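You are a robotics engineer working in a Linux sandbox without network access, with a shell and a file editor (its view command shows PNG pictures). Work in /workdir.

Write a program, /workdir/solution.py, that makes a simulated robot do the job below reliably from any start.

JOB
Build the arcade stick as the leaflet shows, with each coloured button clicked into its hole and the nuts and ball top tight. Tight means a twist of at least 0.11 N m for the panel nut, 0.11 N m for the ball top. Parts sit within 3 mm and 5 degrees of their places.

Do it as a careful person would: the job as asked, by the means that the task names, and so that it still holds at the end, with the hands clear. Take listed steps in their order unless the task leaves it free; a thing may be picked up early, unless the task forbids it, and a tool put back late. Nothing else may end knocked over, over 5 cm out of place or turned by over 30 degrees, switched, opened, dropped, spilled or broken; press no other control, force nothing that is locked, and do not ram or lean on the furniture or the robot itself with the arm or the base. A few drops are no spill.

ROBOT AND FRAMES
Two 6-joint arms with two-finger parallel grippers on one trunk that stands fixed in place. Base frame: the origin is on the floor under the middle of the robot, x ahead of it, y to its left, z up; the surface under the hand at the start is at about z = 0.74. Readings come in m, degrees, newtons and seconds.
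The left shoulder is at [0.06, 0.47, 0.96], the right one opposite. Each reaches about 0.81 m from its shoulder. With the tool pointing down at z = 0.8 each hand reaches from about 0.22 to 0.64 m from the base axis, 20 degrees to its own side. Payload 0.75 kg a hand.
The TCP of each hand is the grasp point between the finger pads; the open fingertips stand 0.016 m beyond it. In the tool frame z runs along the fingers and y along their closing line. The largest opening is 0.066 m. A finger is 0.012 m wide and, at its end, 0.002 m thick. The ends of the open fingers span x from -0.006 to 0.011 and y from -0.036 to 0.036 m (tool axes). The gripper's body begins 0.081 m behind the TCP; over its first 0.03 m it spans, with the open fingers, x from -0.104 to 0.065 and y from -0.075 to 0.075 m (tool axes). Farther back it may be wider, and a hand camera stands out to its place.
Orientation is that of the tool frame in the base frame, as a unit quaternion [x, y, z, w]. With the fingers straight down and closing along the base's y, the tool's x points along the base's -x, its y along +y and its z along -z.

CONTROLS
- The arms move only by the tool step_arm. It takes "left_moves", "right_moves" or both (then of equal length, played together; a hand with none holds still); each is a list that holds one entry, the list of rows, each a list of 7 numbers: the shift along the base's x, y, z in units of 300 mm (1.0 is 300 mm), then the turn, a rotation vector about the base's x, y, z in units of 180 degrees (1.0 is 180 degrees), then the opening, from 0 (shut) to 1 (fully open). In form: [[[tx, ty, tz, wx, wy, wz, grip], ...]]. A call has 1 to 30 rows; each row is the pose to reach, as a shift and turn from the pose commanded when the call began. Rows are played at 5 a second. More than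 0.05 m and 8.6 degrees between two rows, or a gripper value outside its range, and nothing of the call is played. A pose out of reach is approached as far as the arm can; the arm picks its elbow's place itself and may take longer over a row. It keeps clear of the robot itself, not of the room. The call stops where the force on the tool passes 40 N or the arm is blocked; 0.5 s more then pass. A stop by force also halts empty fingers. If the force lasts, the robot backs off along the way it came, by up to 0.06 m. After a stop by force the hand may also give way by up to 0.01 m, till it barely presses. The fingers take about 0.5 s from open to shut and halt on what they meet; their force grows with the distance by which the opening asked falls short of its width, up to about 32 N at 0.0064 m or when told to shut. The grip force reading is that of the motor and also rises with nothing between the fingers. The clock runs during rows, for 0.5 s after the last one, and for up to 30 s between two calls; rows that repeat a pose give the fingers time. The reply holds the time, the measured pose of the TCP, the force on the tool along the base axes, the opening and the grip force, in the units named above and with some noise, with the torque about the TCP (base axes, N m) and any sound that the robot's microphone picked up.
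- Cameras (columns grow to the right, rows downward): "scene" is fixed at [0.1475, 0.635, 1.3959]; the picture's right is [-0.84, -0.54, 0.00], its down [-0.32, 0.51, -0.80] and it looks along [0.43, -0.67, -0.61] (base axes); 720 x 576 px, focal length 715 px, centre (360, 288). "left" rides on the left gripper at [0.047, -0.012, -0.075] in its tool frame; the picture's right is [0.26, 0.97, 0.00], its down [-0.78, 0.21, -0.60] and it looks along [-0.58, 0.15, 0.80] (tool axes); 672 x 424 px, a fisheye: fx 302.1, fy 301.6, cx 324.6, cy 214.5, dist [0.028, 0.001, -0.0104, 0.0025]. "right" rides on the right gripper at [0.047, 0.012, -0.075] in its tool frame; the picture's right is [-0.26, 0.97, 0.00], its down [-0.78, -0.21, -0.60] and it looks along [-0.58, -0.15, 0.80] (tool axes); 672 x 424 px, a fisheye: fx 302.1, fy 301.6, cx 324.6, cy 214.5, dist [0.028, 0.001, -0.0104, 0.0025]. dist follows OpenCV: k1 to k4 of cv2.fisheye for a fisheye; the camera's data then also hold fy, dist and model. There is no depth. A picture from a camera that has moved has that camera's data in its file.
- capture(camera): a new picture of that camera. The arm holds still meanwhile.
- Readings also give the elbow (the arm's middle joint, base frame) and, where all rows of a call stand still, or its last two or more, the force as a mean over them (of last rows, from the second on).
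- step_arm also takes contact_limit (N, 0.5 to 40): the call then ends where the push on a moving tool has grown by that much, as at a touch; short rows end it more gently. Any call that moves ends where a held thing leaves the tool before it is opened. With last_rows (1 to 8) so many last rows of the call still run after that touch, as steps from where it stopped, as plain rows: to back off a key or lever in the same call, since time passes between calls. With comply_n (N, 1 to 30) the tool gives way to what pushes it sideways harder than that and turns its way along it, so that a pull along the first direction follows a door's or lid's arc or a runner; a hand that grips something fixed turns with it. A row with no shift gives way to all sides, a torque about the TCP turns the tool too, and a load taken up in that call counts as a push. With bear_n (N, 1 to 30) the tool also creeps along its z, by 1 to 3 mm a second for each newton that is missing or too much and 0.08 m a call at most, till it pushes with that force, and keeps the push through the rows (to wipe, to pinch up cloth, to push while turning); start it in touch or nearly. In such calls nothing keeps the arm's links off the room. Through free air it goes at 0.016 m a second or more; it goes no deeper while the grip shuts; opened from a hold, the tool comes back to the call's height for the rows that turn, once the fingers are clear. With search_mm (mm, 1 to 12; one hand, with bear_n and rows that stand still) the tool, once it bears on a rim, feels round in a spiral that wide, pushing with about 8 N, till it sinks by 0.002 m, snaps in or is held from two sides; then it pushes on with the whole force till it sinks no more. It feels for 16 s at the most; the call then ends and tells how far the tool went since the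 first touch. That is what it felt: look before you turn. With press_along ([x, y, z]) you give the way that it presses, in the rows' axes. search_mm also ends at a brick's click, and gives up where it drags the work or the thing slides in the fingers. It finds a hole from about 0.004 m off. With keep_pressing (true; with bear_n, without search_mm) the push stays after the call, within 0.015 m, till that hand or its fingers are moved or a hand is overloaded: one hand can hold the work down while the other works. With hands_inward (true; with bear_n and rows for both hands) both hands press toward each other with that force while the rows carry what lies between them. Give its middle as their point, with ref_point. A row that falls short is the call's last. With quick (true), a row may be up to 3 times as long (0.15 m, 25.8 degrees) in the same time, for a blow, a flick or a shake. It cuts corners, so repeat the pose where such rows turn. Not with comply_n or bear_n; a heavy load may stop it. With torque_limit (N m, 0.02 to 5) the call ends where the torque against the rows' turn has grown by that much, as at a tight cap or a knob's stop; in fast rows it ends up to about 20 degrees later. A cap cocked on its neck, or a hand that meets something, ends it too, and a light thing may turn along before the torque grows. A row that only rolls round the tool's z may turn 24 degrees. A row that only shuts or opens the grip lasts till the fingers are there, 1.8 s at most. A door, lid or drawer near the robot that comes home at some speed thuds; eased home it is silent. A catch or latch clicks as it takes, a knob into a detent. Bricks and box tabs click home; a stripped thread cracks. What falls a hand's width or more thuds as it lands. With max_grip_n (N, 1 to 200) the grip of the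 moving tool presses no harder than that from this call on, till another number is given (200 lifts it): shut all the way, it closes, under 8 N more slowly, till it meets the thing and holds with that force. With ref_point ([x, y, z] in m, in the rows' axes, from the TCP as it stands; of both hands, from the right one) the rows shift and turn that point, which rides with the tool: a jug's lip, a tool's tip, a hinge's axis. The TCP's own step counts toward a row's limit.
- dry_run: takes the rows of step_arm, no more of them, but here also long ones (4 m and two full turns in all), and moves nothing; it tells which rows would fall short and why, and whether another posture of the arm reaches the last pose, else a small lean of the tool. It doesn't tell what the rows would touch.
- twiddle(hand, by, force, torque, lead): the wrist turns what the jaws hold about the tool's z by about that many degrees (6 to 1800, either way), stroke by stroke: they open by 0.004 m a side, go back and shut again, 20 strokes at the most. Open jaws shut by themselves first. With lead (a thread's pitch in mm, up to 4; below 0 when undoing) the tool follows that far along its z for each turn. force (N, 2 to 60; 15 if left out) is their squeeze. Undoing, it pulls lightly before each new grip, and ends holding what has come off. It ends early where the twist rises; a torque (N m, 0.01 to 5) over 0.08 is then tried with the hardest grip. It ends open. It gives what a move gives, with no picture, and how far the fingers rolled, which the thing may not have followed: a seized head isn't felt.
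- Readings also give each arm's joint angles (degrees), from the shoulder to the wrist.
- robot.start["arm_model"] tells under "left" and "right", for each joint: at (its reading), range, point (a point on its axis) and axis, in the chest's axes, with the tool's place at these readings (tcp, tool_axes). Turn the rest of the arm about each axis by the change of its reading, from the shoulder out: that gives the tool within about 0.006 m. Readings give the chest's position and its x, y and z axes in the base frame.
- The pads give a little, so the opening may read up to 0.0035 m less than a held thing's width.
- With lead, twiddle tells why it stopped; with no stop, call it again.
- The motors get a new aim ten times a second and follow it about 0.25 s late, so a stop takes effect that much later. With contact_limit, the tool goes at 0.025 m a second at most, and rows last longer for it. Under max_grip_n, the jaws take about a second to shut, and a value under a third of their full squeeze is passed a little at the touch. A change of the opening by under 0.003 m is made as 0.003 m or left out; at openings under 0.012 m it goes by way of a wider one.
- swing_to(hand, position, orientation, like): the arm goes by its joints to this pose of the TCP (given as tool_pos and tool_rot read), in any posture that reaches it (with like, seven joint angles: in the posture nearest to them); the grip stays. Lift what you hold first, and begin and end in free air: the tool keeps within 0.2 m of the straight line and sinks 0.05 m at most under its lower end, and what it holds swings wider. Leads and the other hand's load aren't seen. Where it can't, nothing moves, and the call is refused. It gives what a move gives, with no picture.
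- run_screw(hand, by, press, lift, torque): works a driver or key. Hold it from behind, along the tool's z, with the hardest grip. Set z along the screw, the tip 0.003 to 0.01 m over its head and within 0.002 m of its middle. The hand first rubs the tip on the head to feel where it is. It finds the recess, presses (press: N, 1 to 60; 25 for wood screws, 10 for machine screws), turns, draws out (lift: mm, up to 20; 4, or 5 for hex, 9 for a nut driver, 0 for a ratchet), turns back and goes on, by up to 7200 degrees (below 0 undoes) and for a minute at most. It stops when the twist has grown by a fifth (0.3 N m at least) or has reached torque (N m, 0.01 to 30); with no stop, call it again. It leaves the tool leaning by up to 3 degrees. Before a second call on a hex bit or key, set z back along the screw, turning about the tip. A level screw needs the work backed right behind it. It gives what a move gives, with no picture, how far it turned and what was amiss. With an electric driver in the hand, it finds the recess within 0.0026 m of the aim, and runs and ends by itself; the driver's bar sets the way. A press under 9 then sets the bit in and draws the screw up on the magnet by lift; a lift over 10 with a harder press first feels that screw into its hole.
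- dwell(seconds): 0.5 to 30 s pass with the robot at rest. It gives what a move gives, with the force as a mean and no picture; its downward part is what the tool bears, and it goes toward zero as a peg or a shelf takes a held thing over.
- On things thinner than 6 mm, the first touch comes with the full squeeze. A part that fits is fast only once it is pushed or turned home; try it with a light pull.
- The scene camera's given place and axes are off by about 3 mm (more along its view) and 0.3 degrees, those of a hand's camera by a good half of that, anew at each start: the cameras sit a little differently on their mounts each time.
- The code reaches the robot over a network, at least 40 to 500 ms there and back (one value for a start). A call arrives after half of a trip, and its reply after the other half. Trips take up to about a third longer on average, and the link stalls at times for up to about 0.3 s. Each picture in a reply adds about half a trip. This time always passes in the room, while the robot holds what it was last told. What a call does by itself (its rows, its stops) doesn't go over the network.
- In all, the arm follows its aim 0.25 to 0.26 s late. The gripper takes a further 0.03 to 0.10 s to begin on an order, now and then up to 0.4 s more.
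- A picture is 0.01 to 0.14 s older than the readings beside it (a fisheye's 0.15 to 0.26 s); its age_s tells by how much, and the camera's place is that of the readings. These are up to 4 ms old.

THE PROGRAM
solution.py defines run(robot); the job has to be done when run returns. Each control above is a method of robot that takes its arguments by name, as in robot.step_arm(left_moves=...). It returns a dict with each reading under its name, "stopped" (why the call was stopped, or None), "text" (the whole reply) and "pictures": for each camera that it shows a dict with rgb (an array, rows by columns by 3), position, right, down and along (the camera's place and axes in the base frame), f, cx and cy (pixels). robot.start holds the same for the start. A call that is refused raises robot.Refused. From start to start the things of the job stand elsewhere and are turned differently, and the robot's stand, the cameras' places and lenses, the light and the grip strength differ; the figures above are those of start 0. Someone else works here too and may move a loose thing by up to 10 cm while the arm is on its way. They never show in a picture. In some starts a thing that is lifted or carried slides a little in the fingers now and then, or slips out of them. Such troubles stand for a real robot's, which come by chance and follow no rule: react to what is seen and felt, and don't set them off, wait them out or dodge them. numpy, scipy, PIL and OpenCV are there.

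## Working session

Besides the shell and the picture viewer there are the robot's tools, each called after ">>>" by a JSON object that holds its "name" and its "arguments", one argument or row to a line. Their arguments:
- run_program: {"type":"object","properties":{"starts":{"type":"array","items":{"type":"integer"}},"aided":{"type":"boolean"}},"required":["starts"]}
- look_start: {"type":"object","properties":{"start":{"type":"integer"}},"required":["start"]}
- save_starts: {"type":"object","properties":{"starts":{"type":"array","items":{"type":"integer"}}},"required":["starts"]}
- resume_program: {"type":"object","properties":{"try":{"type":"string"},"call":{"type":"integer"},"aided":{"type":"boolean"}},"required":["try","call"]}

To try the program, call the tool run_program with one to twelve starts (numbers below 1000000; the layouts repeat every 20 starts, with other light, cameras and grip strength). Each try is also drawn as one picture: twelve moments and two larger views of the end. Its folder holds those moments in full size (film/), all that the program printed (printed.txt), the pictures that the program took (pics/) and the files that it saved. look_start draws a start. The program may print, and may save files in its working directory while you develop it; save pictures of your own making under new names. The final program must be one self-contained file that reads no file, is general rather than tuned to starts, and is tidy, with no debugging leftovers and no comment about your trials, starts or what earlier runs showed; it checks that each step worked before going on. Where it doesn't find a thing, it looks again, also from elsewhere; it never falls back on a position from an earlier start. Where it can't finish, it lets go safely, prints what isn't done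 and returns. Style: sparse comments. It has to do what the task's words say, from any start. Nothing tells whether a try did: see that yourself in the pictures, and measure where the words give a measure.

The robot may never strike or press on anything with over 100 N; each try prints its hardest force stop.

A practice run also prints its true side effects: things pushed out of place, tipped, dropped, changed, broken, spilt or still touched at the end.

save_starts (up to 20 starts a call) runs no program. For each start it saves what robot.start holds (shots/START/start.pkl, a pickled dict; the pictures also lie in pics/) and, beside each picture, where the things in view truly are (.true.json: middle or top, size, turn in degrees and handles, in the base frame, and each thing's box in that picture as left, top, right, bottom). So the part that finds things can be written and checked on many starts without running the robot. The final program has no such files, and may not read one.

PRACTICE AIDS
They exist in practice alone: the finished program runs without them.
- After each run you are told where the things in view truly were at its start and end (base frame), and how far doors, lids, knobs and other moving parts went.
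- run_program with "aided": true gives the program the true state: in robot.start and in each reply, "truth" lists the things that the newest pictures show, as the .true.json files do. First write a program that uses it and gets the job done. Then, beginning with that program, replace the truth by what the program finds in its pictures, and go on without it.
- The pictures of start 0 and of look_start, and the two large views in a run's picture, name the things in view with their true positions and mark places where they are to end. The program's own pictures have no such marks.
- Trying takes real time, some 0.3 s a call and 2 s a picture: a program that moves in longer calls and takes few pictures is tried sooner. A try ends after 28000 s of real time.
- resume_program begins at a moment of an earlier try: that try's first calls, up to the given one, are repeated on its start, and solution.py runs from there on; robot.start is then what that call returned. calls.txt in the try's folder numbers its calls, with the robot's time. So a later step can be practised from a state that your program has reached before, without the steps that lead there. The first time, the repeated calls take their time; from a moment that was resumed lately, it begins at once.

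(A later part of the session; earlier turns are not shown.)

```bash
cd /workdir/dev; cat src/d_plan.py src/e_find.py
```

```text
PAD = np.array([3, 0, 12]) * MM
# Round parts: the width between the pads, and the height on the axis at which they grip.
PINCH = {'joystick': (9, 62), 'nut': (22, 9.5), 'button': (33, 25), 'sleeve': (13, 28), 'washer': (38, 1), 'ball': (35, 15.5)}
# The same for fingers that come from the side or from below.
WAIST = {'joystick': (9, 66), 'nut': (22, 6.5), 'button': (29, 12.5), 'sleeve': (13, 18), 'ball': (35, 15.5)}


def hand_points(width, side):
    """Points on the gripper, and the room that each should keep."""
    z = np.array([16, 13, 10, 6, 2, -3, -9, -15, -22, -30, -42, -58, -78]) * MM
    x0, x1, y0, y1 = (np.interp(-z, -FINGER[:, 0], FINGER[:, k]) for k in (1, 2, 3, 4))
    fingers = np.vstack([np.c_[x, s * (y + width / 2), z] for x in (x0, (x0 + x1) / 2, x1) for y in (y0, y1) for s in (1, -1)])
    ring = np.array([level(a) for a in np.arange(8) * np.pi / 4])
    body = np.vstack([list(itertools.product((-22, 0, 22), range(-72, 73, 12), (-80,))),
                      list(itertools.product((-22, 22), (-75, 75), (-100,))),
                      list(itertools.product((-122, -100, -75, -48), (-25, 0, 25), (-88, -130))),
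                      (53, 14 * side, -83) + 14 * np.vstack([ring, 0.7 * (ring + EZ), EZ]),
                      *[35 * ring - h * EZ for h in (110, 140, 170)]]) * MM
    return np.vstack([fingers, body]), np.r_[np.zeros(len(fingers)), np.full(len(body), 4 * MM)]


def clearance(arm, poses, width, things):
    P, room = hand_points(width, arm.side)
    P, room = np.vstack([apply(T, P) for T in poses]), np.tile(room, len(poses))
    least = 1.0
    for thing in things:
        Q = apply(inv(thing.pose), P)
        near = ((Q > thing.shape.bounds[0] - 0.012) & (Q < thing.shape.bounds[1] + 0.012)).all(1)
        if near.any():
            least = min(least, (thing.shape.distance(Q[near]) - room[near]).min())
    return least


class Grip:
    """The tool's pose in a part's frame, the part's width between the pads, and the openings before and after."""

    def __init__(self, point, R, width, cost=0.0, opening=None):
        self.pose, self.width, self.cost = frame(np.array(point) * MM - R @ PAD, R), width * MM, cost
        self.open, self.loose = np.array([opening or width + 9, opening or width + 4.5]) * MM


def web_grip(a, b, way, lean, roll, depth):
    """Fingers that reach so deep into two holes of the panel. Their edges bear on the rims; slanted ones lever the panel out."""
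    ahead, R = level(heading(b - a) + way), tool_turn(heading(b - a) + way, lean, roll)
    corners = np.array([(FINGER[row, side], 0, FINGER[row, 0]) - PAD for row, side in ((1, 1), (0, 1), (0, 2), (1, 2))]) @ R.T / MM
    outline = np.linspace(corners[:-1], corners[1:], 200).reshape(-1, 3)
    height = 3 - depth - corners[:, 2].min()
    ends = outline[np.abs(outline[:, 2] + height - 1.5) < 1.5] @ ahead
    half = min(np.ptp(ends) / 2, 14)
    lever = half / 15 * np.tan(max(angle(corners[0] - corners[1], EZ), angle(corners[3] - corners[2], EZ)))
    cost = 0.2 * (norm(b - a) < 40) + 0.2 * (10 - depth) + 16 * max(lever - 0.25, 0) ** 2 if lever < 0.6 else np.inf
    point = np.r_[(a + b) / 2, height] - (ends.min() + half) * ahead
    return Grip(point, R, norm(b - a) - 2 * np.sqrt(15 ** 2 - half ** 2), cost, norm(b - a) - 5)


@functools.cache
def grips(kind, tumbled=False):
    """Groups of grips; those of a group differ only by a symmetry of the part."""
    leans = [*range(0, 61, 5), *range(70, 171 * tumbled, 10)]
    styles = [(lean * DEG, roll) for lean in leans for roll in (0, np.pi) if lean or not roll]
    if kind == 'board':
        spots = [((12, -34, 9.5), 12, 90, 0), ((12, -30.5, 10), 12, 90, 0.5), ((12, -34, 10), 16, 0, 0.3),
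                 ((15, -8, 8), 7.2, 90, 0.2), ((15, 8, 8), 7.2, 90, 0.2)]
        return [[Grip(at, tool_turn((way + flip) * DEG, lean, roll), width, cost)]
                for at, width, way, cost in spots for flip in (0, 180) for lean, roll in styles]
    if kind == 'panel':
        webs = [(np.array(HOLES[a]), np.array(HOLES[b])) for a, b in ((0, 5), (0, 4))]
        return [[web_grip(a, b, way, lean, roll, depth)]
                for a, b in webs for way in (np.pi / 2, -np.pi / 2) for lean, roll in styles if lean < 0.7 for depth in (10, 8, 6)]
    holds = [(*(WAIST.get(kind, PINCH[kind]) if lean > 65 * DEG else PINCH[kind]), lean, roll, 0) for lean, roll in styles]
    holds += [(38, 4.5, 0, 0, 1)] * (kind == 'washer')
    rounds = [[Grip((0, 0, height), tool_turn(way * DEG, lean, roll), width, cost) for way in range(0, 360, 10)]
              for width, height, lean, roll, cost in holds]
    return [group[k::18] for group in rounds for k in range(18)] if kind == 'joystick' else rounds


def strain(arm, T):
    """A cost for how awkward the pose is; infinite where it or the way down to it is out of reach."""
    stretch = norm(T[:3, 3] - arm.links[2] * T[:3, 2] - arm.shoulder)
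    if T[2, 2] > -0.4 or stretch > 0.61:
        return np.inf
    room = min(arm.room(T), arm.room(shifted(T, 0.05 * EZ)))
    if room < 1 * DEG:
        return np.inf
    q = arm.inverse(T)
    limits = 0.6 * np.exp(-room / (8 * DEG)) + np.exp((stretch - 0.595) / 0.012) + 0.03 * q[5] ** 2 + 0.05 * q[3] ** 2
    return angle(T[:3, 2], -EZ) ** 2 + limits + sum(0.5 * np.exp(-(norm(q - s) / 0.25) ** 2) for s in arm.shunned)


def easiest(arm, poses, width, things, limit=np.inf):
    """The cost and index of the easiest pose that keeps clear of the things."""
    costs = np.array([strain(arm, T) for T in poses])
    best = limit, None
    for k in np.argsort(costs):
        if costs[k] >= best[0]:
            break
        room = clearance(arm, [shifted(poses[k], h * EZ) for h in (0, 0.012, 0.03)], width, things)
        cost = costs[k] + 1.5 * np.exp(-room / MM) if room > 0.3 * MM else np.inf
        if cost < best[0]:
            best = cost, k
    return best


def plan(arms, part, goal, things, turning=False):
    """The arm and grip that take the part to the goal most easily, as (cost, arm, grip); None if there is none."""
    options = []
    for arm, group in itertools.product(arms, grips(part.kind, min(part.axis[2], goal[2, 2]) < 0.5)):
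        ends = [[pose @ grip.pose for grip in group] for pose in (part.pose, goal)]
        bound = group[0].cost + min(strain(arm, T) for T in ends[0])
        if bound < np.inf:
            bound += ndimage.maximum_filter1d([strain(arm, T) for T in ends[1]], 1 + 4 * turning, mode='wrap').min()
        if bound < np.inf:
            options.append((bound, arm, group, ends))
    best = None
    for bound, arm, group, (picks, places) in sorted(options, key=lambda o: o[0]):
        if best and bound > best[0]:
            break
        first, k = easiest(arm, picks, group[0].open, things)
        if k is not None:
            cost = max(bound, group[0].cost + first + easiest(arm, places, group[0].loose, things)[0])
            if cost < (best[0] if best else np.inf):
                best = cost, arm, group[k]
    return best


def sweep(arms, part, things):
    """The best stroke about an upright part's axis: the arm, and its grips in clockwise order."""
    width, height = PINCH[part.kind]
    best = 0, None, []
    for arm, lean, roll in itertools.product(arms, range(0, 56, 5), (0, np.pi)):
        runs = [[]]
        for a in range(90, -91, -5):
            grip = Grip((0, 0, height), tool_turn(heading(part.at - arm.shoulder) + a * DEG, lean * DEG, roll), width)
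            T = frame(part.at) @ grip.pose
            easy = min(arm.room(T), arm.room(shifted(T, 0.03 * EZ))) > 3 * DEG and arm.joints(T)[2] > 30 * DEG
            if easy and clearance(arm, [T], grip.open, things) > MM:
                runs[-1].append(grip)
            else:
                runs.append([])
        run = max(runs, key=len)
        merit = np.sqrt(len(run)) * (1 - 0.012 * lean - 0.04 * bool(roll))
        best = max(best, (merit, arm, run), key=lambda b: b[0])
    if len(best[2]) < 3:
        raise Trouble(f'no hand can turn the {part.kind}')
    return best[1:]


def viewpoint(arm, target, distance, lean, roll, twist, things):
    """The reachable pose, nearest to the angles wished for, that shows the target beyond the fingertips; or None."""
    sight = arm.mount[:3, 3] + distance * unit(np.array([-0.26, -0.07 * arm.side, 1]))
    angles = np.array(list(itertools.product(range(0, 66, 5), range(-180, 180, 15), range(-60, 61, 15))))
    wish = (wrap(angles - (lean, roll * arm.side, twist * arm.side), 360) / (12, 60, 40)) ** 2
    for lean, roll, twist in angles[np.argsort(wish.sum(1))] * DEG:
        R = tool_turn(heading(target - arm.shoulder) + twist, lean, roll)
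        T = frame(target - R @ sight, R)
        if arm.room(T) > 4 * DEG and arm.room(shifted(T, 0.02 * EZ)) > DEG and clearance(arm, [T], OPEN, things) > 0.01:
            return T
    return None


TINTS = {'button': ('red', 'yellow', 'blue', 'white'), 'ball': ('red',), 'nut': ('white', 'black'), 'sleeve': ('black',)}
TILTS = {'button': range(0, 181, 18), 'nut': range(0, 181, 18), 'sleeve': (0, 30, 60, 75, 90), 'washer': (0, 15, 30), 'ball': (0,),
         'joystick': (0, 15, 32, 70, 95, 120), 'board': (0, 15), 'panel': (0, 8)}


def grid(*axes):
    return np.stack(np.meshgrid(*axes, indexing='ij'), -1).reshape(-1, len(axes))


def scene_view(picture):
    return View(picture, frame(picture['position'], np.transpose([picture['right'], picture['down'], picture['along']])))


def locate(view, things, centres):
    """The pose on the table, near one of the centres, that lays the things on the scene's picture; None if they do not show."""
    offsets = grid(*[np.arange(-0.08, 0.08, 0.005)] * 2, [0])
    found = []
    for centre, yaw in itertools.product(centres, np.arange(-30, 31, 3) * DEG):
        pose = frame(centre, rot(EZ * yaw))
        score = scan([view], [t.put(pose @ t.pose) for t in things], offsets, 3, 150)[0]
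        found.append((score.max(), shifted(pose, offsets[score.argmax()])))
    pose = max(found, key=lambda f: f[0])[1]
    fit = align([view], [t.put(pose @ t.pose) for t in things], spread((5, 5, 3), (0.3, 0.3, 2)), pivot=pose[:3, 3] + MAT * EZ)
    if not fit or fit.share < 0.25:
        return None
    pose = moved(pose, fit.d, fit.pivot)
    return frame(apply(pose, MAT * EZ) * (1, 1, 0), rot(EZ * heading(pose[:3, 0])))


def ground(P, things):
    """The height of the highest level block under each point."""
    z = np.full(len(P), TABLE)
    for thing in things:
        Q = apply(inv(thing.pose), P)[:, :2]
        drums = [((x - r, y - r), (x + r, y + r, top)) for x, y, r, _, top in thing.shape.drums]
        for low, high in thing.shape.boxes + drums if thing.axis[2] > 0.99 else ():
            z = np.maximum(z, ((Q > low[:2]) & (Q < high[:2])).all(1) * (high[2] + thing.at[2]))
    return z


def resting(thing, things):
    """The thing, raised or lowered till it rests on the others."""
    P = apply(thing.pose, thing.shape.skin)
    return thing.put(shifted(thing.pose, (ground(P, things) - P[:, 2]).max() * EZ))


def blobs(views, known, P):
    """The places on the grid P where the views agree on a clump of edges that the known things do not explain."""
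    shape, P = P.shape[:2], P.reshape(-1, 3).copy()
    P[:, 2] = ground(P, [t for t in known if t.kind in ('case', 'bench', 'panel')]) + 0.012
    total, count = np.zeros((2, len(P)))
    for view in views:
        size, way = view.edge_field()
        for u, v in np.round(view.project(seen_edges(view, [t for t in known if len(t.shape.P) or t.shape.balls])[0])).astype(int):
            size[max(v - 3, 0):v + 4, max(u - 3, 0):u + 4] = 0
        plain, c, s = (cv2.GaussianBlur(size * k, (0, 0), 9) for k in (1, np.cos(way), np.sin(way)))
        uv = view.project(P)
        seen = view.shows(uv) & (norm(P - view.eye, axis=1) < view.focal[0] / 700)
        total += seen * np.log(view.sample(plain - np.hypot(c, s), uv.reshape(*shape, 2)).ravel() + 0.01)
        count += seen
    value = ndimage.gaussian_filter((np.exp(total / np.maximum(count, 1)) * (count > 1)).reshape(shape), 1.5)
    peaks = np.nonzero(((value == ndimage.maximum_filter(value, 5)) & (value > 0.04)).ravel())[0]
    return P[peaks[np.argsort(-value.ravel()[peaks])]]


def best_views(views, place, size, known, count=4):
    """The views that show the place best, from different sides."""
    P = place + size * grid((-0.4, 0, 0.4), (-0.4, 0, 0.4), (0, 0.4))
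    worth = []
    for view in views:
        seen = view.shows(view.project(P))
        for thing in known:
            seen &= ~thing.hides(P, view.eye, -2 * MM) | (thing.distance(P) < 0)
        worth.append(seen.mean() ** 2 / max(norm(place - view.eye) * 300 / view.focal[0], 0.15) ** 1.5)
    worth, chosen = np.array(worth), []
    while len(chosen) < count and worth.max(initial=0) > 1.0:
        chosen.append(views[worth.argmax()])
        worth *= [1 - np.exp(-(angle(v.eye - place, chosen[-1].eye - place) / (20 * DEG)) ** 2) * (0.7 + 0.3 * (v is chosen[-1])) for v in views]
    return chosen


def turns(kind, tilts):
    """Orientations of a part, spread evenly over these tilts in degrees."""
    spins = {'joystick': range(0, 180, 15), 'board': range(0, 360, 12), 'panel': range(0, 360, 4)}.get(kind, (0,))
    return [rot(level(way) * tilt * DEG) @ rot(EZ * spin * DEG) for tilt in tilts for spin in spins
            for way in np.linspace(0, 2 * np.pi, max(1, round(20 * np.sin(tilt * DEG))), endpoint=False)]


def tint(P, views, known):
    """The name of the colour that the pictures show at these points."""
    pixels = []
    for view in views:
        uv = view.project(P)
        seen = view.shows(uv)
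        for thing in known:
            seen &= ~thing.hides(P, view.eye, MM)
        white = np.percentile(view.rgb[::8, ::8][view.free[::8, ::8]], 80, axis=0)
        pixels.append(view.sample(view.rgb, uv[None])[0][seen] / white)
    r, g, b = np.vstack(pixels).T
    shares = {'red': r > 1.6 * np.maximum(g, b) + 0.05, 'yellow': (g > 1.5 * b + 0.05) & (r > 0.8 * g) & (r < 1.6 * g), 'blue': b > 1.5 * r + 0.08}
    shares = {name: mask.sum() / (len(r) + 1) for name, mask in shares.items()}
    name = max(shares, key=shares.get)
    return name if shares[name] > 0.35 else 'black' if (r + g + b < 0.9).sum() > 0.6 * len(r) else 'white'


def polish(part, views, known, cov):
    """A copy of the part, fitted to the pictures and with its colour; None if it cannot be what they show."""
    near = [t for t in known if t.kind != 'room' and t.distance(part.middle[None])[0] < part.size + 0.05]
    for reaches in ((5, 4, 3), (3, 2, 2)) if part.size < 0.05 else ((9, 7, 5), (5, 4, 3), (3, 2, 2)):
        sets = [seen_edges(view, [part], near) for view in views]
        shown = [(view, edges) for view, edges in zip(views, sets) if len(edges[0]) > 5]
        if not shown:
            return None
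        fit = Fit(*zip(*shown), part.middle, cov, np.zeros(6), reaches, slack=1.5)
        part = part.put(moved(part.pose, fit.d, fit.pivot))
    part.merit, part.share = fit.matched - 0.35 * fit.count, fit.matched / (fit.count + 10)
    if part.kind in TINTS:
        part.colour = tint(part.middle + 0.7 * (apply(part.pose, part.shape.skin) - part.middle), views, near)
    return part if part.colour in TINTS.get(part.kind, [None]) else None


def hunt(kind, place, views, known, tilts):
    """The part of this kind that fits the pictures best near the place, or None."""
    part = Thing(kind, SHAPES[kind], frame())
    small = part.size < 0.05
    step, reach = (3 * MM, 5) if small else (6 * MM, round(0.4 * part.size / (6 * MM)))
    side = step * np.arange(-reach, reach + 1)
    offsets = grid(side, side, (-0.01, -0.005, 0, 0.005) if small else (-0.007, 0.002))
    floor = [t for t in known if t.kind in ('case', 'bench', 'panel')]
    found = []
    for R in turns(kind, tilts):
        guess = resting(part.put(frame(place - R @ part.middle, R)), floor)
        score, weight = scan(views, [guess], offsets, 2 if small else 4, 40 if small else 60)
        found.append((score.max() / np.sqrt(weight + 1), guess.put(shifted(guess.pose, offsets[score.argmax()]))))
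    found = sorted(found, key=lambda f: -f[0])[:8]
    fits = [polish(guess, views, known, spread(0.7 * step / MM, (6, 6, 5) if max(tilts) else (3, 3, 5))) for _, guess in found]
    return max(filter(None, fits), key=lambda p: p.merit, default=None)


def recognise(kinds, place, views, known, tumbled):
    """The part, of one of these kinds, that explains best what the views show at the place; None if none does."""
    views = kinds and best_views(views, place, Thing(None, SHAPES[kinds[0]], frame()).size, known)
    if len(views) < 2:
        return None
    colour = tint(place + grid(*[(-0.005, 0, 0.005)] * 3), views, [])
    if colour in ('red', 'yellow') or colour == 'blue' and place[2] < RIM:
        kinds = [kind for kind in kinds if colour in TINTS.get(kind, [colour])]
    fits = [hunt(kind, place, views, known, TILTS[kind] if tumbled else (0,)) for kind in kinds]
    note('blob', place, colour, fits)
    return max(filter(None, fits), key=lambda p: p.merit, default=None)


def overlap(a, b):
    return min(a.distance(apply(b.pose, b.shape.skin)).min(), b.distance(apply(a.pose, a.shape.skin)).min(), a.distance(b.middle[None])[0]) < -3 * MM
```

```bash
cd /workdir/dev; cat src/f_cell.py src/h_run.py
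```

```text
SMALL = ('button', 'nut', 'sleeve', 'washer', 'ball')
NEEDED = collections.Counter(['joystick', 'board', 'panel', 'sleeve', 'washer', 'ball'] + ['nut'] * 4 + [f'{c} button' for c in COLOURS])
NESTS = {'board': (-150, 90, 760), 'panel': (-35, 238, 763.5), 'washer': (-167, -165, 760)}
# Where the hands look for parts: the hand's side, a place in the kit, and the hand's lean and twist.
STATIONS = [(-1, -60, 230, 15, 0), (-1, -220, 90, 10, 0), (-1, -220, -10, 10, 0), (-1, -170, -80, 35, 0),
            (1, -200, 40, 30, 0), (1, -220, -30, 0, 0), (1, -150, -120, 25, -45), (1, -190, -170, 0, 0), (1, -80, -120, 0, 0),
            (1, -80, -250, 0, 0), (1, -140, -230, 30, 50), (1, -190, -320, 0, 0), (1, -140, -370, 25, -30), (1, -80, -380, 0, 0),
            (1, -40, -350, 25, 30), (1, 50, -370, 0, 0), (1, 40, -230, 0, 0), (1, 10, -280, 30, -40)]
OUTSKIRTS = [(1, x, -490, lean, 0) for x in (-190, -50, 90) for lean in (0, 25)] + [(s, x, -60 * s, 0, 0) for s in (1, -1) for x in (-30, 60)] + \
            [(-1, x, y, lean, 0) for x, y in ((-200, 200), (-170, 330), (-20, 330), (40, 200)) for lean in (0, 25)]


class Cell:
    """The two arms, and what is known of the things before them."""

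    def __init__(self, robot):
        self.robot = robot
        self.arms = self.left, self.right = Arm(robot, 'left'), Arm(robot, 'right')
        self.case, self.bench = Thing('case', case_shape(), frame()), Thing('bench', bench_shape(), frame())
        self.room, self.tray = Thing('room', room_shape(), frame()), Thing('tray', tray_shape(), frame())
        self.body = Thing('body', body_shape(), frame(robot.start['chest position']))
        self.parts, self.barred, self.scene, self.lost_at = [], [], None, None

    def place(self, x, y, z):
        """A point given in mm of the kit."""
        return apply(self.bench.pose, np.array([x, y, z]) * MM)

    def obstacles(self, but=None):
        return [self.case, self.bench, self.room, self.body] + [part for part in self.parts if part is not but]

    @staticmethod
    def home(arm):
        """Beside the bench, and out of the scene camera's way."""
        way = (10 if arm.name == 'right' else 60) * DEG
        return frame(arm.shoulder + 0.3 * level(way), tool_turn(way, 0))

    def lowest(self, arm, T):
        points = hand_points(arm.width, arm.side)[0]
        if arm.held:
            points = np.vstack([points, apply(arm.grasp, arm.held.shape.skin)])
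        return apply(T, points)[:, 2].min()

    def travel(self, arm, T, width=None):
        """Goes to T over everything on the bench, with the other arm out of the way."""
        arm.reaches(T)
        self.park([other for other in self.arms if other is not arm])
        self.fly(arm, T, width)

    def park(self, arms):
        for arm in arms:
            if norm(arm.at - self.home(arm)[:3, 3]) > 0.04:
                self.fly(arm, self.home(arm))

    def fly(self, arm, T, width=None):
        tops = [apply(p.pose, p.shape.skin)[:, 2].max() for p in self.parts if p is not arm.held]
        clear, start = max([0.84] + tops) + 0.022, arm.pose
        for extra in (0, 0.02, 0.05, 0.08):
            up, over = (arm.within_reach(shifted(P, max(0, clear + extra - self.lowest(arm, P)) * EZ)) for P in (start, T))
            arc = arm.arc(over, up)
            poses = [moved(*arm.error(q)) for q in arc]
            if min(self.lowest(arm, P) for P in poses) > clear - 0.004 and clearance(arm, poses, OPEN, [self.room, self.body]) > 0:
                break
        arm.follow(arm.line(up, 0.12), rest=False)
        if arm.adrift:
            arm.take_over(arm.aim)
        arm.follow(arc + arm.line(T, 0.1, over), width)

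    def marks(self, at):
        """The things by which a camera near this place finds its pose. A case that has been pushed counts alone."""
        near = self.left.creep and norm((at - self.case.at)[:2]) < 0.15
        return [self.case] + [p for p in self.parts if p.fitted and p.kind == 'panel'] + [self.bench] * (not near)

    def look(self, arm, free=True, pushed=False):
        """Takes a picture and finds from the kit in it where the hand truly is; the arm learns from it if it hangs free.

        Just after the hand has pushed on the case, a big miss is taken as a slide of the case."""
        view, marks = arm.view(), self.marks(arm.at)
        cov = 2 * arm.doubt() + spread(1.5, 0.35) + pushed * spread((3, 3, 0), (0, 0, 1))
        fit = align([view], marks, cov, [self.body] + [p for p in self.parts if p not in marks], arm.at, 6)
        view.sure = bool(fit and fit.share > 0.47 and fit.matched > 35)
        view.maps.clear()
        note('look', arm, view, fit)
        if view.sure and not free:
            view.pose = inv(moved(np.eye(4), fit.d, fit.pivot)) @ view.pose
        elif view.sure and pushed and norm(fit.d[:2]) > 1.2 * MM:
            self.shift_stick(fit.d, fit.pivot)
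        elif view.sure:
            arm.learn(inv(moved(np.eye(4), fit.unbiased, fit.pivot)) @ view.tool,
                      np.linalg.inv(0.4 * fit.info + np.linalg.inv(spread(30, 10))))
            arm.read(arm.reply)
            view.tool, view.pose = arm.pose, arm.pose @ arm.mount
        return view

    def glance(self, arm, target, distance, lean, roll, twist):
        """A view of the target in a list, which is empty if the hand cannot look there."""
        T = viewpoint(arm, target, distance, lean, roll, twist, self.obstacles())
        if T is not None:
            with contextlib.suppress(Trouble):
                self.travel(arm, T, OPEN)
                return [self.look(arm)]
        return []

    def inspect(self, target, distance):
        """Views of the target from several sides."""
        arm = min(self.arms, key=lambda a: norm(a.shoulder - target) - 0.05 * (norm(a.at - target) < 0.2))
        return sum((self.glance(arm, target, distance, *angles) for angles in ((30, 0, -45), (0, 180, 0), (30, 0, 45))), [])

    def shift_stick(self, d, pivot):
        """Notes that the case has slid, with all that is in it or on it."""
        aboard = [p for p in self.parts if (np.abs(apply(inv(self.case.pose), p.at)[:2]) < (0.078, 0.118)).all()]
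        for thing in {self.case, *aboard} - {arm.held for arm in self.arms}:
            thing.pose = moved(thing.pose, d * PLANAR, pivot)
        for arm in self.arms:
            arm.creep += 1
        note('slid', mmdeg(d * PLANAR), mmdeg(gap(self.case.pose, self.bench.pose)))

    def spot_case(self, view):
        """The case's pose in the scene's picture, sought first where it was; None if it does not show clearly."""
        stick = [t.put(inv(self.case.pose) @ t.pose) for t in [self.case] + [p for p in self.parts if p.fitted]]
        pose, loose = self.case.pose, [p for p in self.parts if not p.fitted]
        for k in range(4):
            if k == 2:
                pose = locate(view, stick, self.case.at + grid((-0.06, 0.06), (-0.06, 0.06), [0]))
            fit = pose is not None and align([view], [t.put(pose @ t.pose) for t in stick], spread((5, 5, 0.2), (0.05, 0.05, 2.5)),
                                             loose, apply(pose, RIM * EZ))
            note('scene', view, fit)
            if fit:
                pose = moved(pose, fit.d * PLANAR, fit.pivot)
                if fit.share > 0.45:
                    return pose
        return None

    def overview(self):
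        """The scene camera's view, in a list. The first one finds the camera by the kit; later ones find the case if it was pushed."""
        self.park(self.arms)
        view = scene_view(self.robot.capture(camera='scene')['pictures']['scene'])
        if self.scene is None:
            fit = align([view], [self.case, self.bench], spread(5, 0.3), self.parts, self.place(0, 0, 770))
            if not fit or fit.share < 0.3:
                return []
            self.scene = inv(moved(np.eye(4), fit.d, fit.pivot)) @ view.pose
        view.pose = self.scene
        pose = self.spot_case(view)
        if pose is not None and norm(gap(pose, self.case.pose) * (1, 1, 0, 0, 0, 0.12)) > 1.5 * MM:
            for arm in self.arms:
                arm.unlearn()
            self.shift_stick(gap(pose, self.case.pose), self.case.at)
        return [view]

    def prepare(self):
        """Finds the kit, and teaches each arm where its camera sits and how far off its readings are."""
        kit, centres = [self.case, self.bench], grid((0.42, 0.58), (-0.16, 0, 0.16), [0])
        pose = locate(scene_view(self.robot.start['pictures']['scene']), kit, centres)
        for arm in self.arms:
            arm.take_over(self.home(arm))
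        if pose is None:
            pose = locate(scene_view(self.robot.capture(camera='scene')['pictures']['scene']), kit, centres)
        if pose is None:
            raise Trouble('the case is not in sight')
        self.case.pose = self.bench.pose = self.room.pose = self.tray.pose = pose
        for arm in self.arms:
            self.travel(arm, viewpoint(arm, self.place(-90, -160 * arm.side, 750), 0.24, 10, 0, 0, self.obstacles()))
            shots = []
            for width in (0.025, 0.06):
                arm.jaws(width)
                shots.append((arm.picture(), arm.width))
            note('mount', arm.find_mount(shots).share)
            for y, *angles in ((-50, 0.24, 10, 0, 0), (-30, 0.19, 30, 150, 0), (-110, 0.2, 0, -70, 0), (0, 0.2, 35, 0, 0), (-90, 0.19, 0, 60, 0)):
                self.glance(arm, self.place(0, y * arm.side, 790), *angles)

    def refit(self, part, views, cov, least=0.3):
        """Corrects the part's pose from the pictures; False if it is not seen there."""
        fit = align(views, [part], cov, self.obstacles(part), part.middle)
        note('refit', part, views, fit)
        if not fit or fit.share < least:
            return False
        part.pose = moved(part.pose, fit.d, fit.pivot)
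        return True

    def forget(self, part):
        self.parts.remove(part)
        self.lost_at = part.middle

    def lacks(self, name):
        return sum(part.name == name for part in self.parts) < NEEDED[name]

    def missing(self, kinds=SHAPES):
        return [kind for kind in kinds if any(name.endswith(kind) and self.lacks(name) for name in NEEDED)]

    def accept(self, part, least, checked=False):
        if not part or not self.lacks(part.name) or any(norm(part.middle - place) < 0.01 for place in self.barred):
            return False
        plain = part.kind == 'ball' or part.kind in ('sleeve', 'nut') and part.tilt > 45 * DEG
        if part.share < least + 0.07 * plain or any(overlap(part, p) or p.hides(part.middle[None], part.middle + EZ, 0) for p in self.parts):
            return False
        if part.tilt < 5 * DEG:
            part.pose = moved(part.pose, np.r_[0, 0, 0, np.cross(part.axis, EZ)], part.middle)
        part.fitted, part.checked = False, checked
        self.parts.append(part)
        note('found', part)
        return True

    def clumps(self, views, tried=()):
        """Places where something unknown shows, the clearest first."""
        xs, ys = np.arange(-300, 170, 3), np.arange(-560, 420, 3)
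        area = apply(self.bench.pose, grid(xs, ys, [0]) * MM).reshape(len(xs), len(ys), 3)
        for place in blobs(views, self.obstacles() + [self.tray], area):
            if min(t.distance(place[None])[0] for t in self.obstacles()) > 0 and all(norm(place - p) > 8 * MM for p in tried):
                yield place

    def identify(self, views):
        """Adds the missing parts that stand plainly in the views, then takes a close look at what else shows."""
        for part in [p for p in self.parts if not p.fitted]:
            shown = best_views(views, part.middle, part.size, self.obstacles(part))
            again = polish(part, shown, self.obstacles(part), spread(2, 2))
            if len(shown) > 2 and (not again or again.share < 0.3):
                self.forget(part)
                note('gone', part)
        for kind in self.missing(NESTS):
            part = Thing(kind, SHAPES[kind], frame(self.place(*NESTS[kind]), self.bench.pose[:3, :3]))
            self.accept(polish(part, best_views(views, part.middle, part.size, self.obstacles()), self.obstacles(), spread(2, 1)), 0.4)
        doubtful = self.gather(views)
        for group in (('panel',), ('board',), ('joystick',), SMALL):
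            places, tried = itertools.islice(self.clumps(views), 10 * bool(self.missing(group))), []
            guesses = [recognise(self.missing(group), place, views, self.obstacles(), group is SMALL) for place in places]
            for guess in sorted(filter(None, guesses + doubtful * (group is SMALL)), key=lambda p: -p.share):
                new = all(t.distance(guess.middle[None])[0] > 0 for t in self.obstacles() + tried)
                if new and len(tried) < 6 and self.missing(group) and (self.lacks(guess.name) or guess.tilt > 20 * DEG):
                    tried.append(guess)
                    views = views + self.inspect(guess.middle, 0.17 if group is SMALL else 0.21)
                    if self.accept(recognise(self.missing(group), guess.middle, views, self.obstacles(), True), 0.42, True):
                        self.gather(views)

    def gather(self, views):
        """Adds the small parts that stand upright, each of which makes its neighbours show better; returns the near misses."""
        tried, doubtful = [], []
        for _ in range(3):
            for place in itertools.islice(self.clumps(views, tried), 20 * bool(self.missing(SMALL))):
                tried.append(place)
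                guess = recognise(self.missing(SMALL), place, views, self.obstacles(), False)
                if guess and not self.accept(guess, 0.53) and guess.share > 0.35:
                    doubtful.append(guess)
        return doubtful

    def search(self, name=None, near=None):
        """Looks for the named part, first around a place, or for all parts; then farther and farther afield."""
        nearest = STATIONS + OUTSKIRTS
        if near is not None:
            nearest = sorted(nearest, key=lambda s: norm(self.place(*s[1:3], 760) - near))[:6]
        views = []
        for stations in [sorted(nearest)] * (near is not None) + [STATIONS, OUTSKIRTS]:
            for side, x, y, lean, twist in stations:
                views += self.glance(self.arms[side > 0], self.place(x, y, 760), 0.24, lean, 0, twist)
            self.identify(views + self.overview())
            if not (self.lacks(name) if name else self.missing()):
                return


def run(robot):
    job = Job(robot)
    try:
        job.prepare()
        job.search()
        job.build()
    except (Trouble, robot.Refused) as trouble:
        print(trouble)
    for arm in job.arms:
        with contextlib.suppress(Trouble):
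            job.park([arm])
    left = [slot.name for slot in job.slots if not slot.done]
    print('Not done: ' + ', '.join(left) if left else 'The arcade stick is built.')
```

```bash
cd /workdir/dev; sed -n 1,270p src/g_job.py
```

```text
SQUEEZE = {'joystick': 32, 'board': 25, 'panel': 32, 'nut': 28, 'button': 15, 'sleeve': 12, 'washer': 6, 'ball': 15}
CENTRE = [(0, 0, 0)]
# In mm: the heights above home at which a part is let go and at which it is lined up, its play, and the points that count.
SEATS = {'joystick': (0, 18.5, 0.45, [(x, y, 0) for x in (-22, 22) for y in (-22, 22)]), 'board': (0, 11, 0.7, [(0, 38, 0), (0, -38, 0)]),
         'panel': (0, 18, 0.8, [(y, x, 0) for x, y in STUDS]), 'nut': (5.7, 12.5, 0.45, CENTRE), 'button': (6.5, 20, 0.5, [(0, 0, 7)]),
         'sleeve': (18, 47, 0.5, CENTRE), 'washer': (20, 46, 0.5, CENTRE), 'ball': (5.5, 12, 0.4, CENTRE)}
HOME, AWKWARD, TWIST = 2.4 * MM, 1.7, 0.14
SCREWED = ('nut', 'ball')
FASTENED = SCREWED + ('button',)
SPINS = {'joystick': (0, 180), 'board': (0,), 'panel': (0,)}


class Slot:
    """A part's place in the finished stick."""

    def __init__(self, name, at, yaw=0):
        self.name, self.kind = name, name.split()[-1]
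        self.nominal = frame(np.array(at) * MM, rot(EZ * yaw * DEG))
        self.part, self.done, self.tries = None, False, 0


def steps():
    """The leaflet's steps; within a step the order is free."""
    return [[Slot('joystick', (*POCKET, 758))], [Slot('board', (*np.mean(POSTS, 0), 764))], [Slot('panel', (0, 0, 800), -90)],
            [Slot('nut', (x, y, 803)) for x, y in STUDS],
            [Slot(f'{colour} button', (v, -u, 780)) for (u, v), colour in zip(HOLES, COLOURS)],
            [Slot('sleeve', (*POCKET, 802))], [Slot('washer', (*POCKET, 803))], [Slot('ball', (*POCKET, 838.8))]]


class Job(Cell):
    def __init__(self, robot):
        super().__init__(robot)
        self.steps = steps()

    def goal(self, slot):
        return self.case.pose @ slot.nominal

    @property
    def slots(self):
        return sum(self.steps, [])

    def loose(self, slot):
        """The parts that would do for the slot and have no place yet."""
        return [p for p in self.parts if p.name == slot.name and all(p is not s.part for s in self.slots)]

    def forget(self, part):
        super().forget(part)
        for slot in self.slots:
            slot.part = None if slot.part is part else slot.part

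    def check_grasp(self, arm, free=True, pushed=False):
        """Measures how the part sits in the fingers, and returns the view. A bigger slip has to explain it clearly better."""
        part, view, best = arm.held, self.look(arm, free, pushed), None
        R, pivot = np.kron(np.eye(2), arm.pose[:3, :3]), part.middle if part.kind == 'ball' else apply(arm.pose, PAD)
        if arm.width < 3 * MM:
            raise Trouble(f'the {part.name} left the fingers')
        for slip in (((1.5, 0.5, 1.5), (1, 2.5, 1.5)), ((4, 0.5, 4), (2, 10, 2)), ((2, 1, 2), 9)):
            fit = align([view], [part], R @ spread(*slip) @ R.T, self.obstacles(part), pivot)
            if fit and (not best or fit.merit > 1.15 * best.merit + 2):
                best = fit
        note('refit', part, [view], best)
        if not best or best.share < 0.27:
            raise Trouble(f'the {part.name} is not in the fingers as expected')
        part.pose = moved(part.pose, best.d, best.pivot)
        arm.grasp = inv(arm.pose) @ part.pose
        return view

    def comes_along(self, arm):
        """Pulls lightly on the held part; tells whether the hand rises and the part is seen to rise with it."""
        start, before = arm.pose, arm.held.at[2]
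        for height in (5 * MM, 8 * MM):
            arm.move(shifted(start, height * EZ), 0.02, free=False)
            note('pull', (arm.at - start[:3, 3]) * 1e3, arm.force)
            if arm.at[2] - start[2, 3] > 3.5 * MM:
                self.check_grasp(arm, False)
                return arm.held.at[2] - before > 2 * MM
        arm.move(start, 0.02, free=False)
        return False

    def review(self, part):
        """Finds a part afresh from close by."""
        views, known = self.inspect(part.middle, 0.14 + 0.6 * part.size), self.obstacles(part)
        fits = polish(part, views, known, spread(3, 3)), recognise([part.kind], part.middle, views, known, True)
        self.forget(part)
        self.accept(max(filter(None, fits), key=lambda p: p.merit, default=None), 0.42, True)

    def pick(self, part, arm, grip):
        """Takes the part, unless it first has to be looked at again; tells whether it did."""
        tilted = part.tilt > 0.5 * DEG
        if tilted and not part.checked:
            return self.review(part)
        T = part.pose @ grip.pose
        hover = max(apply(part.pose, part.shape.skin)[:, 2].max() - apply(T, PAD)[2], 0) + 0.022
        self.travel(arm, shifted(T, hover * EZ), grip.open)
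        view, cov = self.look(arm), spread((3, 3, 0.6), 2 if tilted else (0.3, 0.3, 2))
        hidden = len(seen_edges(view, [part], self.obstacles(part))[0]) < 25
        if not (self.refit(part, [view], cov, 0.33 if part.checked else 0.47) or hidden and part.checked):
            arm.shunned += [arm.inverse(T)] * part.checked
            return self.review(part)
        T = part.pose @ grip.pose
        arm.settle(shifted(T, (hover - 0.012) * EZ), MM, [PAD], 3)
        short = arm.sink(T[2, 3], step=6 * MM)
        note('at pick', arm, T, short)
        arm.held, arm.grip, arm.grasp = part, grip, inv(arm.pose) @ part.pose
        if short < 4 * MM:
            with contextlib.suppress(Trouble):
                arm.jaws(0, SQUEEZE[part.kind], 6)
            note('shut', arm, grip)
        if short >= 4 * MM or arm.adrift or not -5.5 * MM < arm.width - grip.width < 3 * MM:
            arm.shunned.append(arm.inverse(T))
            self.release(arm)
            self.review(part)
            raise Trouble(f'the fingers missed the {part.name}')
        if self.case.distance(part.at[None])[0] < 0.04 and part.at[2] > 0.772 and part.size < 0.05 and not self.comes_along(arm):
            self.release(arm)
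            raise Trouble(f'the {part.name} sits fast')
        arm.move(arm.within_reach(shifted(arm.pose, 0.025 * EZ)), 0.04)
        self.check_grasp(arm)
        return True

    def release(self, arm):
        arm.held = None
        arm.jaws(max(arm.width + 6 * MM, arm.grip.loose), rows=4)
        arm.move(arm.within_reach(shifted(arm.pose, 0.035 * EZ)), 0.05, free=False)

    def spun(self, arm, goal):
        """The goal, turned about its axis as suits the hand that holds the part."""
        goals = [goal @ frame(R=rot(EZ * spin * DEG)) for spin in SPINS.get(arm.held.kind, range(0, 360, 5))]
        for lift in (0, 2 * MM, 4 * MM):
            k = easiest(arm, [shifted(g @ inv(arm.grasp), lift * EZ) for g in goals], arm.grip.loose, self.obstacles(arm.held))[1]
            if k is not None:
                return goals[k]
        raise Trouble(f'the {arm.held.name} cannot be set down the way it is held')

    def spots(self, part, turns, *avoid):
        """Poses, with these turns, in which the part would rest on a free piece of the mat."""
        others, floor = [t for t in (*self.obstacles(part), *avoid) if t is not self.bench], [self.bench]
        places = [self.place(x, y, 757) for x in (-170, -145, -120) for y in range(-300, 61, 20)]
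        room = [min(t.distance(np.array([p]))[0] for t in others) - 0.5 * part.size for p in places]
        worth = [min(r, 0.035) - 0.03 * norm(p - self.place(-130, -20, 757)) for p, r in zip(places, room)]
        chosen = []
        for k in np.argsort(worth)[::-1]:
            if room[k] > 5 * MM and len(chosen) < 3 and all(norm(places[k] - p) > 0.07 for p in chosen):
                chosen.append(places[k])
        if part.kind == 'panel':
            yield frame(self.place(*NESTS['panel']), self.bench.pose[:3, :3])
        for place, R in itertools.product(chosen, turns):
            yield resting(part.put(frame(place - R @ sum(part.shape.bounds) / 2, R)), floor).pose

    def set_down(self, arm, pose):
        part, pose = arm.held, self.spun(arm, pose)
        self.travel(arm, shifted(pose @ inv(arm.grasp), 0.02 * EZ))
        self.check_grasp(arm)
        arm.settle(shifted(pose @ inv(arm.grasp), 5 * MM * EZ), 2 * MM, [PAD], 2)
        arm.sink((pose @ inv(arm.grasp))[2, 3] - MM, 2 * MM, 2 * MM)
        self.release(arm)
        upright = part.tilt < 15 * DEG
        part.pose = pose
        if not (upright and self.refit(part, [self.look(arm)], spread((3, 3, 0.3), (0.3, 0.3, 3)), 0.4)):
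            self.review(part)

    def restage(self, part, goal, limit=np.inf):
        """Moves the part to where it is easier to take: upright if that can be done, else onto its side. False if neither can."""
        things = self.obstacles(part)
        spins = range(0, 360, 30) if part.kind in SPINS else (0,)
        upright = [rot(EZ * a * DEG) @ goal[:3, :3] for a in spins]
        tip = rot(unit(np.cross(EZ, part.axis) + 1e-6 * EX) * (np.clip(part.tilt, 85 * DEG, 100 * DEG) - part.tilt))
        lying = [rot(EZ * a * DEG) @ tip @ part.pose[:3, :3] for a in range(0, 360, 45) if part.tilt > 45 * DEG]
        for turns in (upright, lying):
            options = []
            for pose in self.spots(part, turns):
                first = plan(self.arms, part, pose, things)
                after = goal if turns is upright else next(self.spots(part, upright))
                second = first and plan(self.arms, part.put(pose), after, things, turns is upright and part.kind in SCREWED)
                if first and (max(first[0], second[0]) < limit if second else turns is upright and part.tilt > 20 * DEG):
                    options.append((first[0] + (second[0] if second else 10), first, pose))
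            if options:
                _, (_, arm, grip), pose = min(options, key=lambda o: o[0])
                note('stage', part, arm, grip, pose)
                if self.pick(part, arm, grip):
                    self.set_down(arm, pose)
                return True
        return False

    def make_room(self, part):
        """Sets aside a small part that stands close to this one; False if there is none to move."""
        others = [p for p in self.parts if p.kind in SMALL and p is not part and all(p is not s.part for s in self.slots)]
        for other in sorted(others, key=lambda p: part.distance(p.middle[None])[0]):
            for pose in self.spots(other, [np.eye(3)], part) if part.distance(other.middle[None])[0] < 0.042 else ():
                choice = part.distance(pose[None, :3, 3])[0] > 0.05 and plan(self.arms, other, pose, self.obstacles(other))
                if choice:
                    note('stage', other, *choice[1:], pose)
                    if self.pick(other, *choice[1:]):
                        self.set_down(choice[1], pose)
                    return True
        return False

    def draw_case(self, arm, near):
        """Slides the case so near to the shoulder, as far as the nests leave room: wide parts are held safely only with little lean."""
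        way = self.bench.pose[:3, :3] @ (-0.79, 0.61, 0)
        shift = way * min(0.053 - (self.case.at - self.bench.at) @ way, norm((arm.shoulder - self.case.at)[:2]) - near)
        if shift @ way < 0.012:
            return
        there = self.case.put(shifted(self.case.pose, shift))
        for _ in range(5):
            if not self.make_room(there):
                break
        if any(there.distance(apply(p.pose, p.shape.skin)).min() < 3 * MM for p in self.parts if not p.fitted):
            return
        holds = [Grip((-76, -50 * arm.side, 789), tool_turn(arm.side * np.pi / 2, lean * DEG, roll), 3.8, opening=18)
                 for lean in range(0, 46, 5) for roll in (0, np.pi)]
        k = easiest(arm, [self.case.pose @ hold.pose for hold in holds], holds[0].open, self.obstacles())[1]
        if k is None:
            return
        T, arm.grip = self.case.pose @ holds[k].pose, holds[k]
        self.travel(arm, shifted(T, 0.035 * EZ), arm.grip.open)
        self.look(arm)
        arm.settle(shifted(T, 0.02 * EZ), MM, [PAD], 3)
        if arm.sink(T[2, 3], step=7 * MM) < 4 * MM:
            arm.jaws(0, 25, 6)
            start = arm.at
            arm.move(shifted(arm.pose, shift), 0.02, free=False, rest=False)
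            for _ in range(3):
                short = (start + shift - arm.at) * (1, 1, 0)
                arm.send([arm.nudged(np.r_[short * s, 0, 0, 0]) for s in (0.25, 0.5, 0.7, 0.7)])
            note('drawn', shift * 1e3, (arm.at - start) * 1e3, arm.force)
            self.shift_stick(np.r_[arm.at - start, 0, 0, 0], start)
            arm.move(arm.pose, free=False)
        self.release(arm)
        self.overview()

    def rehearse(self, arm, T):
        """The panel will hide the case, so the empty hand first learns its errors there; and what it will cover must still sit right."""
        self.travel(arm, T, 0.045)
        view = self.look(arm)
        for slot in self.slots[:2] * (self.slots[2].tries > 1):
            if not (self.sits(slot, [view], HOME) or self.examine(slot, HOME)):
                slot.done = False
                self.forget(slot.part)
                raise Trouble(f'the {slot.name} has come out of its place')

    def choose(self, parts, goal):
        """The first upright part that is easy to bring to the goal, else the easiest, as (cost, arm, grip, part); or None."""
        choices = []
        for part in parts:
            choice = part.tilt < 20 * DEG and plan(self.arms, part, goal, self.obstacles(part), part.kind in SCREWED)
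            choices += [(*choice, part)] if choice else []
            if choice and choice[0] < AWKWARD:
                break
        return min(choices, key=lambda c: c[0], default=None)

    def fetch(self, slot, goal):
        """Takes a part for the slot, in a grip that suits its goal; returns the arm."""
        for _ in range(9):
            if self.lacks(slot.name):
                self.search(slot.name, self.lost_at)
            loose = sorted(self.loose(slot), key=lambda p: (p.tilt > 20 * DEG, norm(p.at - goal[:3, 3])))
            loose = [p for p in loose if norm(p.at - goal[:3, 3]) < 0.03] or loose
            if not loose:
                raise Trouble(f'no {slot.name} is in sight')
            cost, arm, grip, part = self.choose(loose, goal) or [None] * 4
            if part:
                note('plan', part, cost, arm, grip)
                if part.kind in FASTENED and cost > AWKWARD and self.restage(part, goal, cost - 0.6):
                    continue
                if part.kind == 'panel' and norm(part.at - goal[:3, 3]) > 0.15:
                    self.rehearse(arm, shifted(goal @ grip.pose, 0.02 * EZ))
                if self.pick(part, arm, grip):
```

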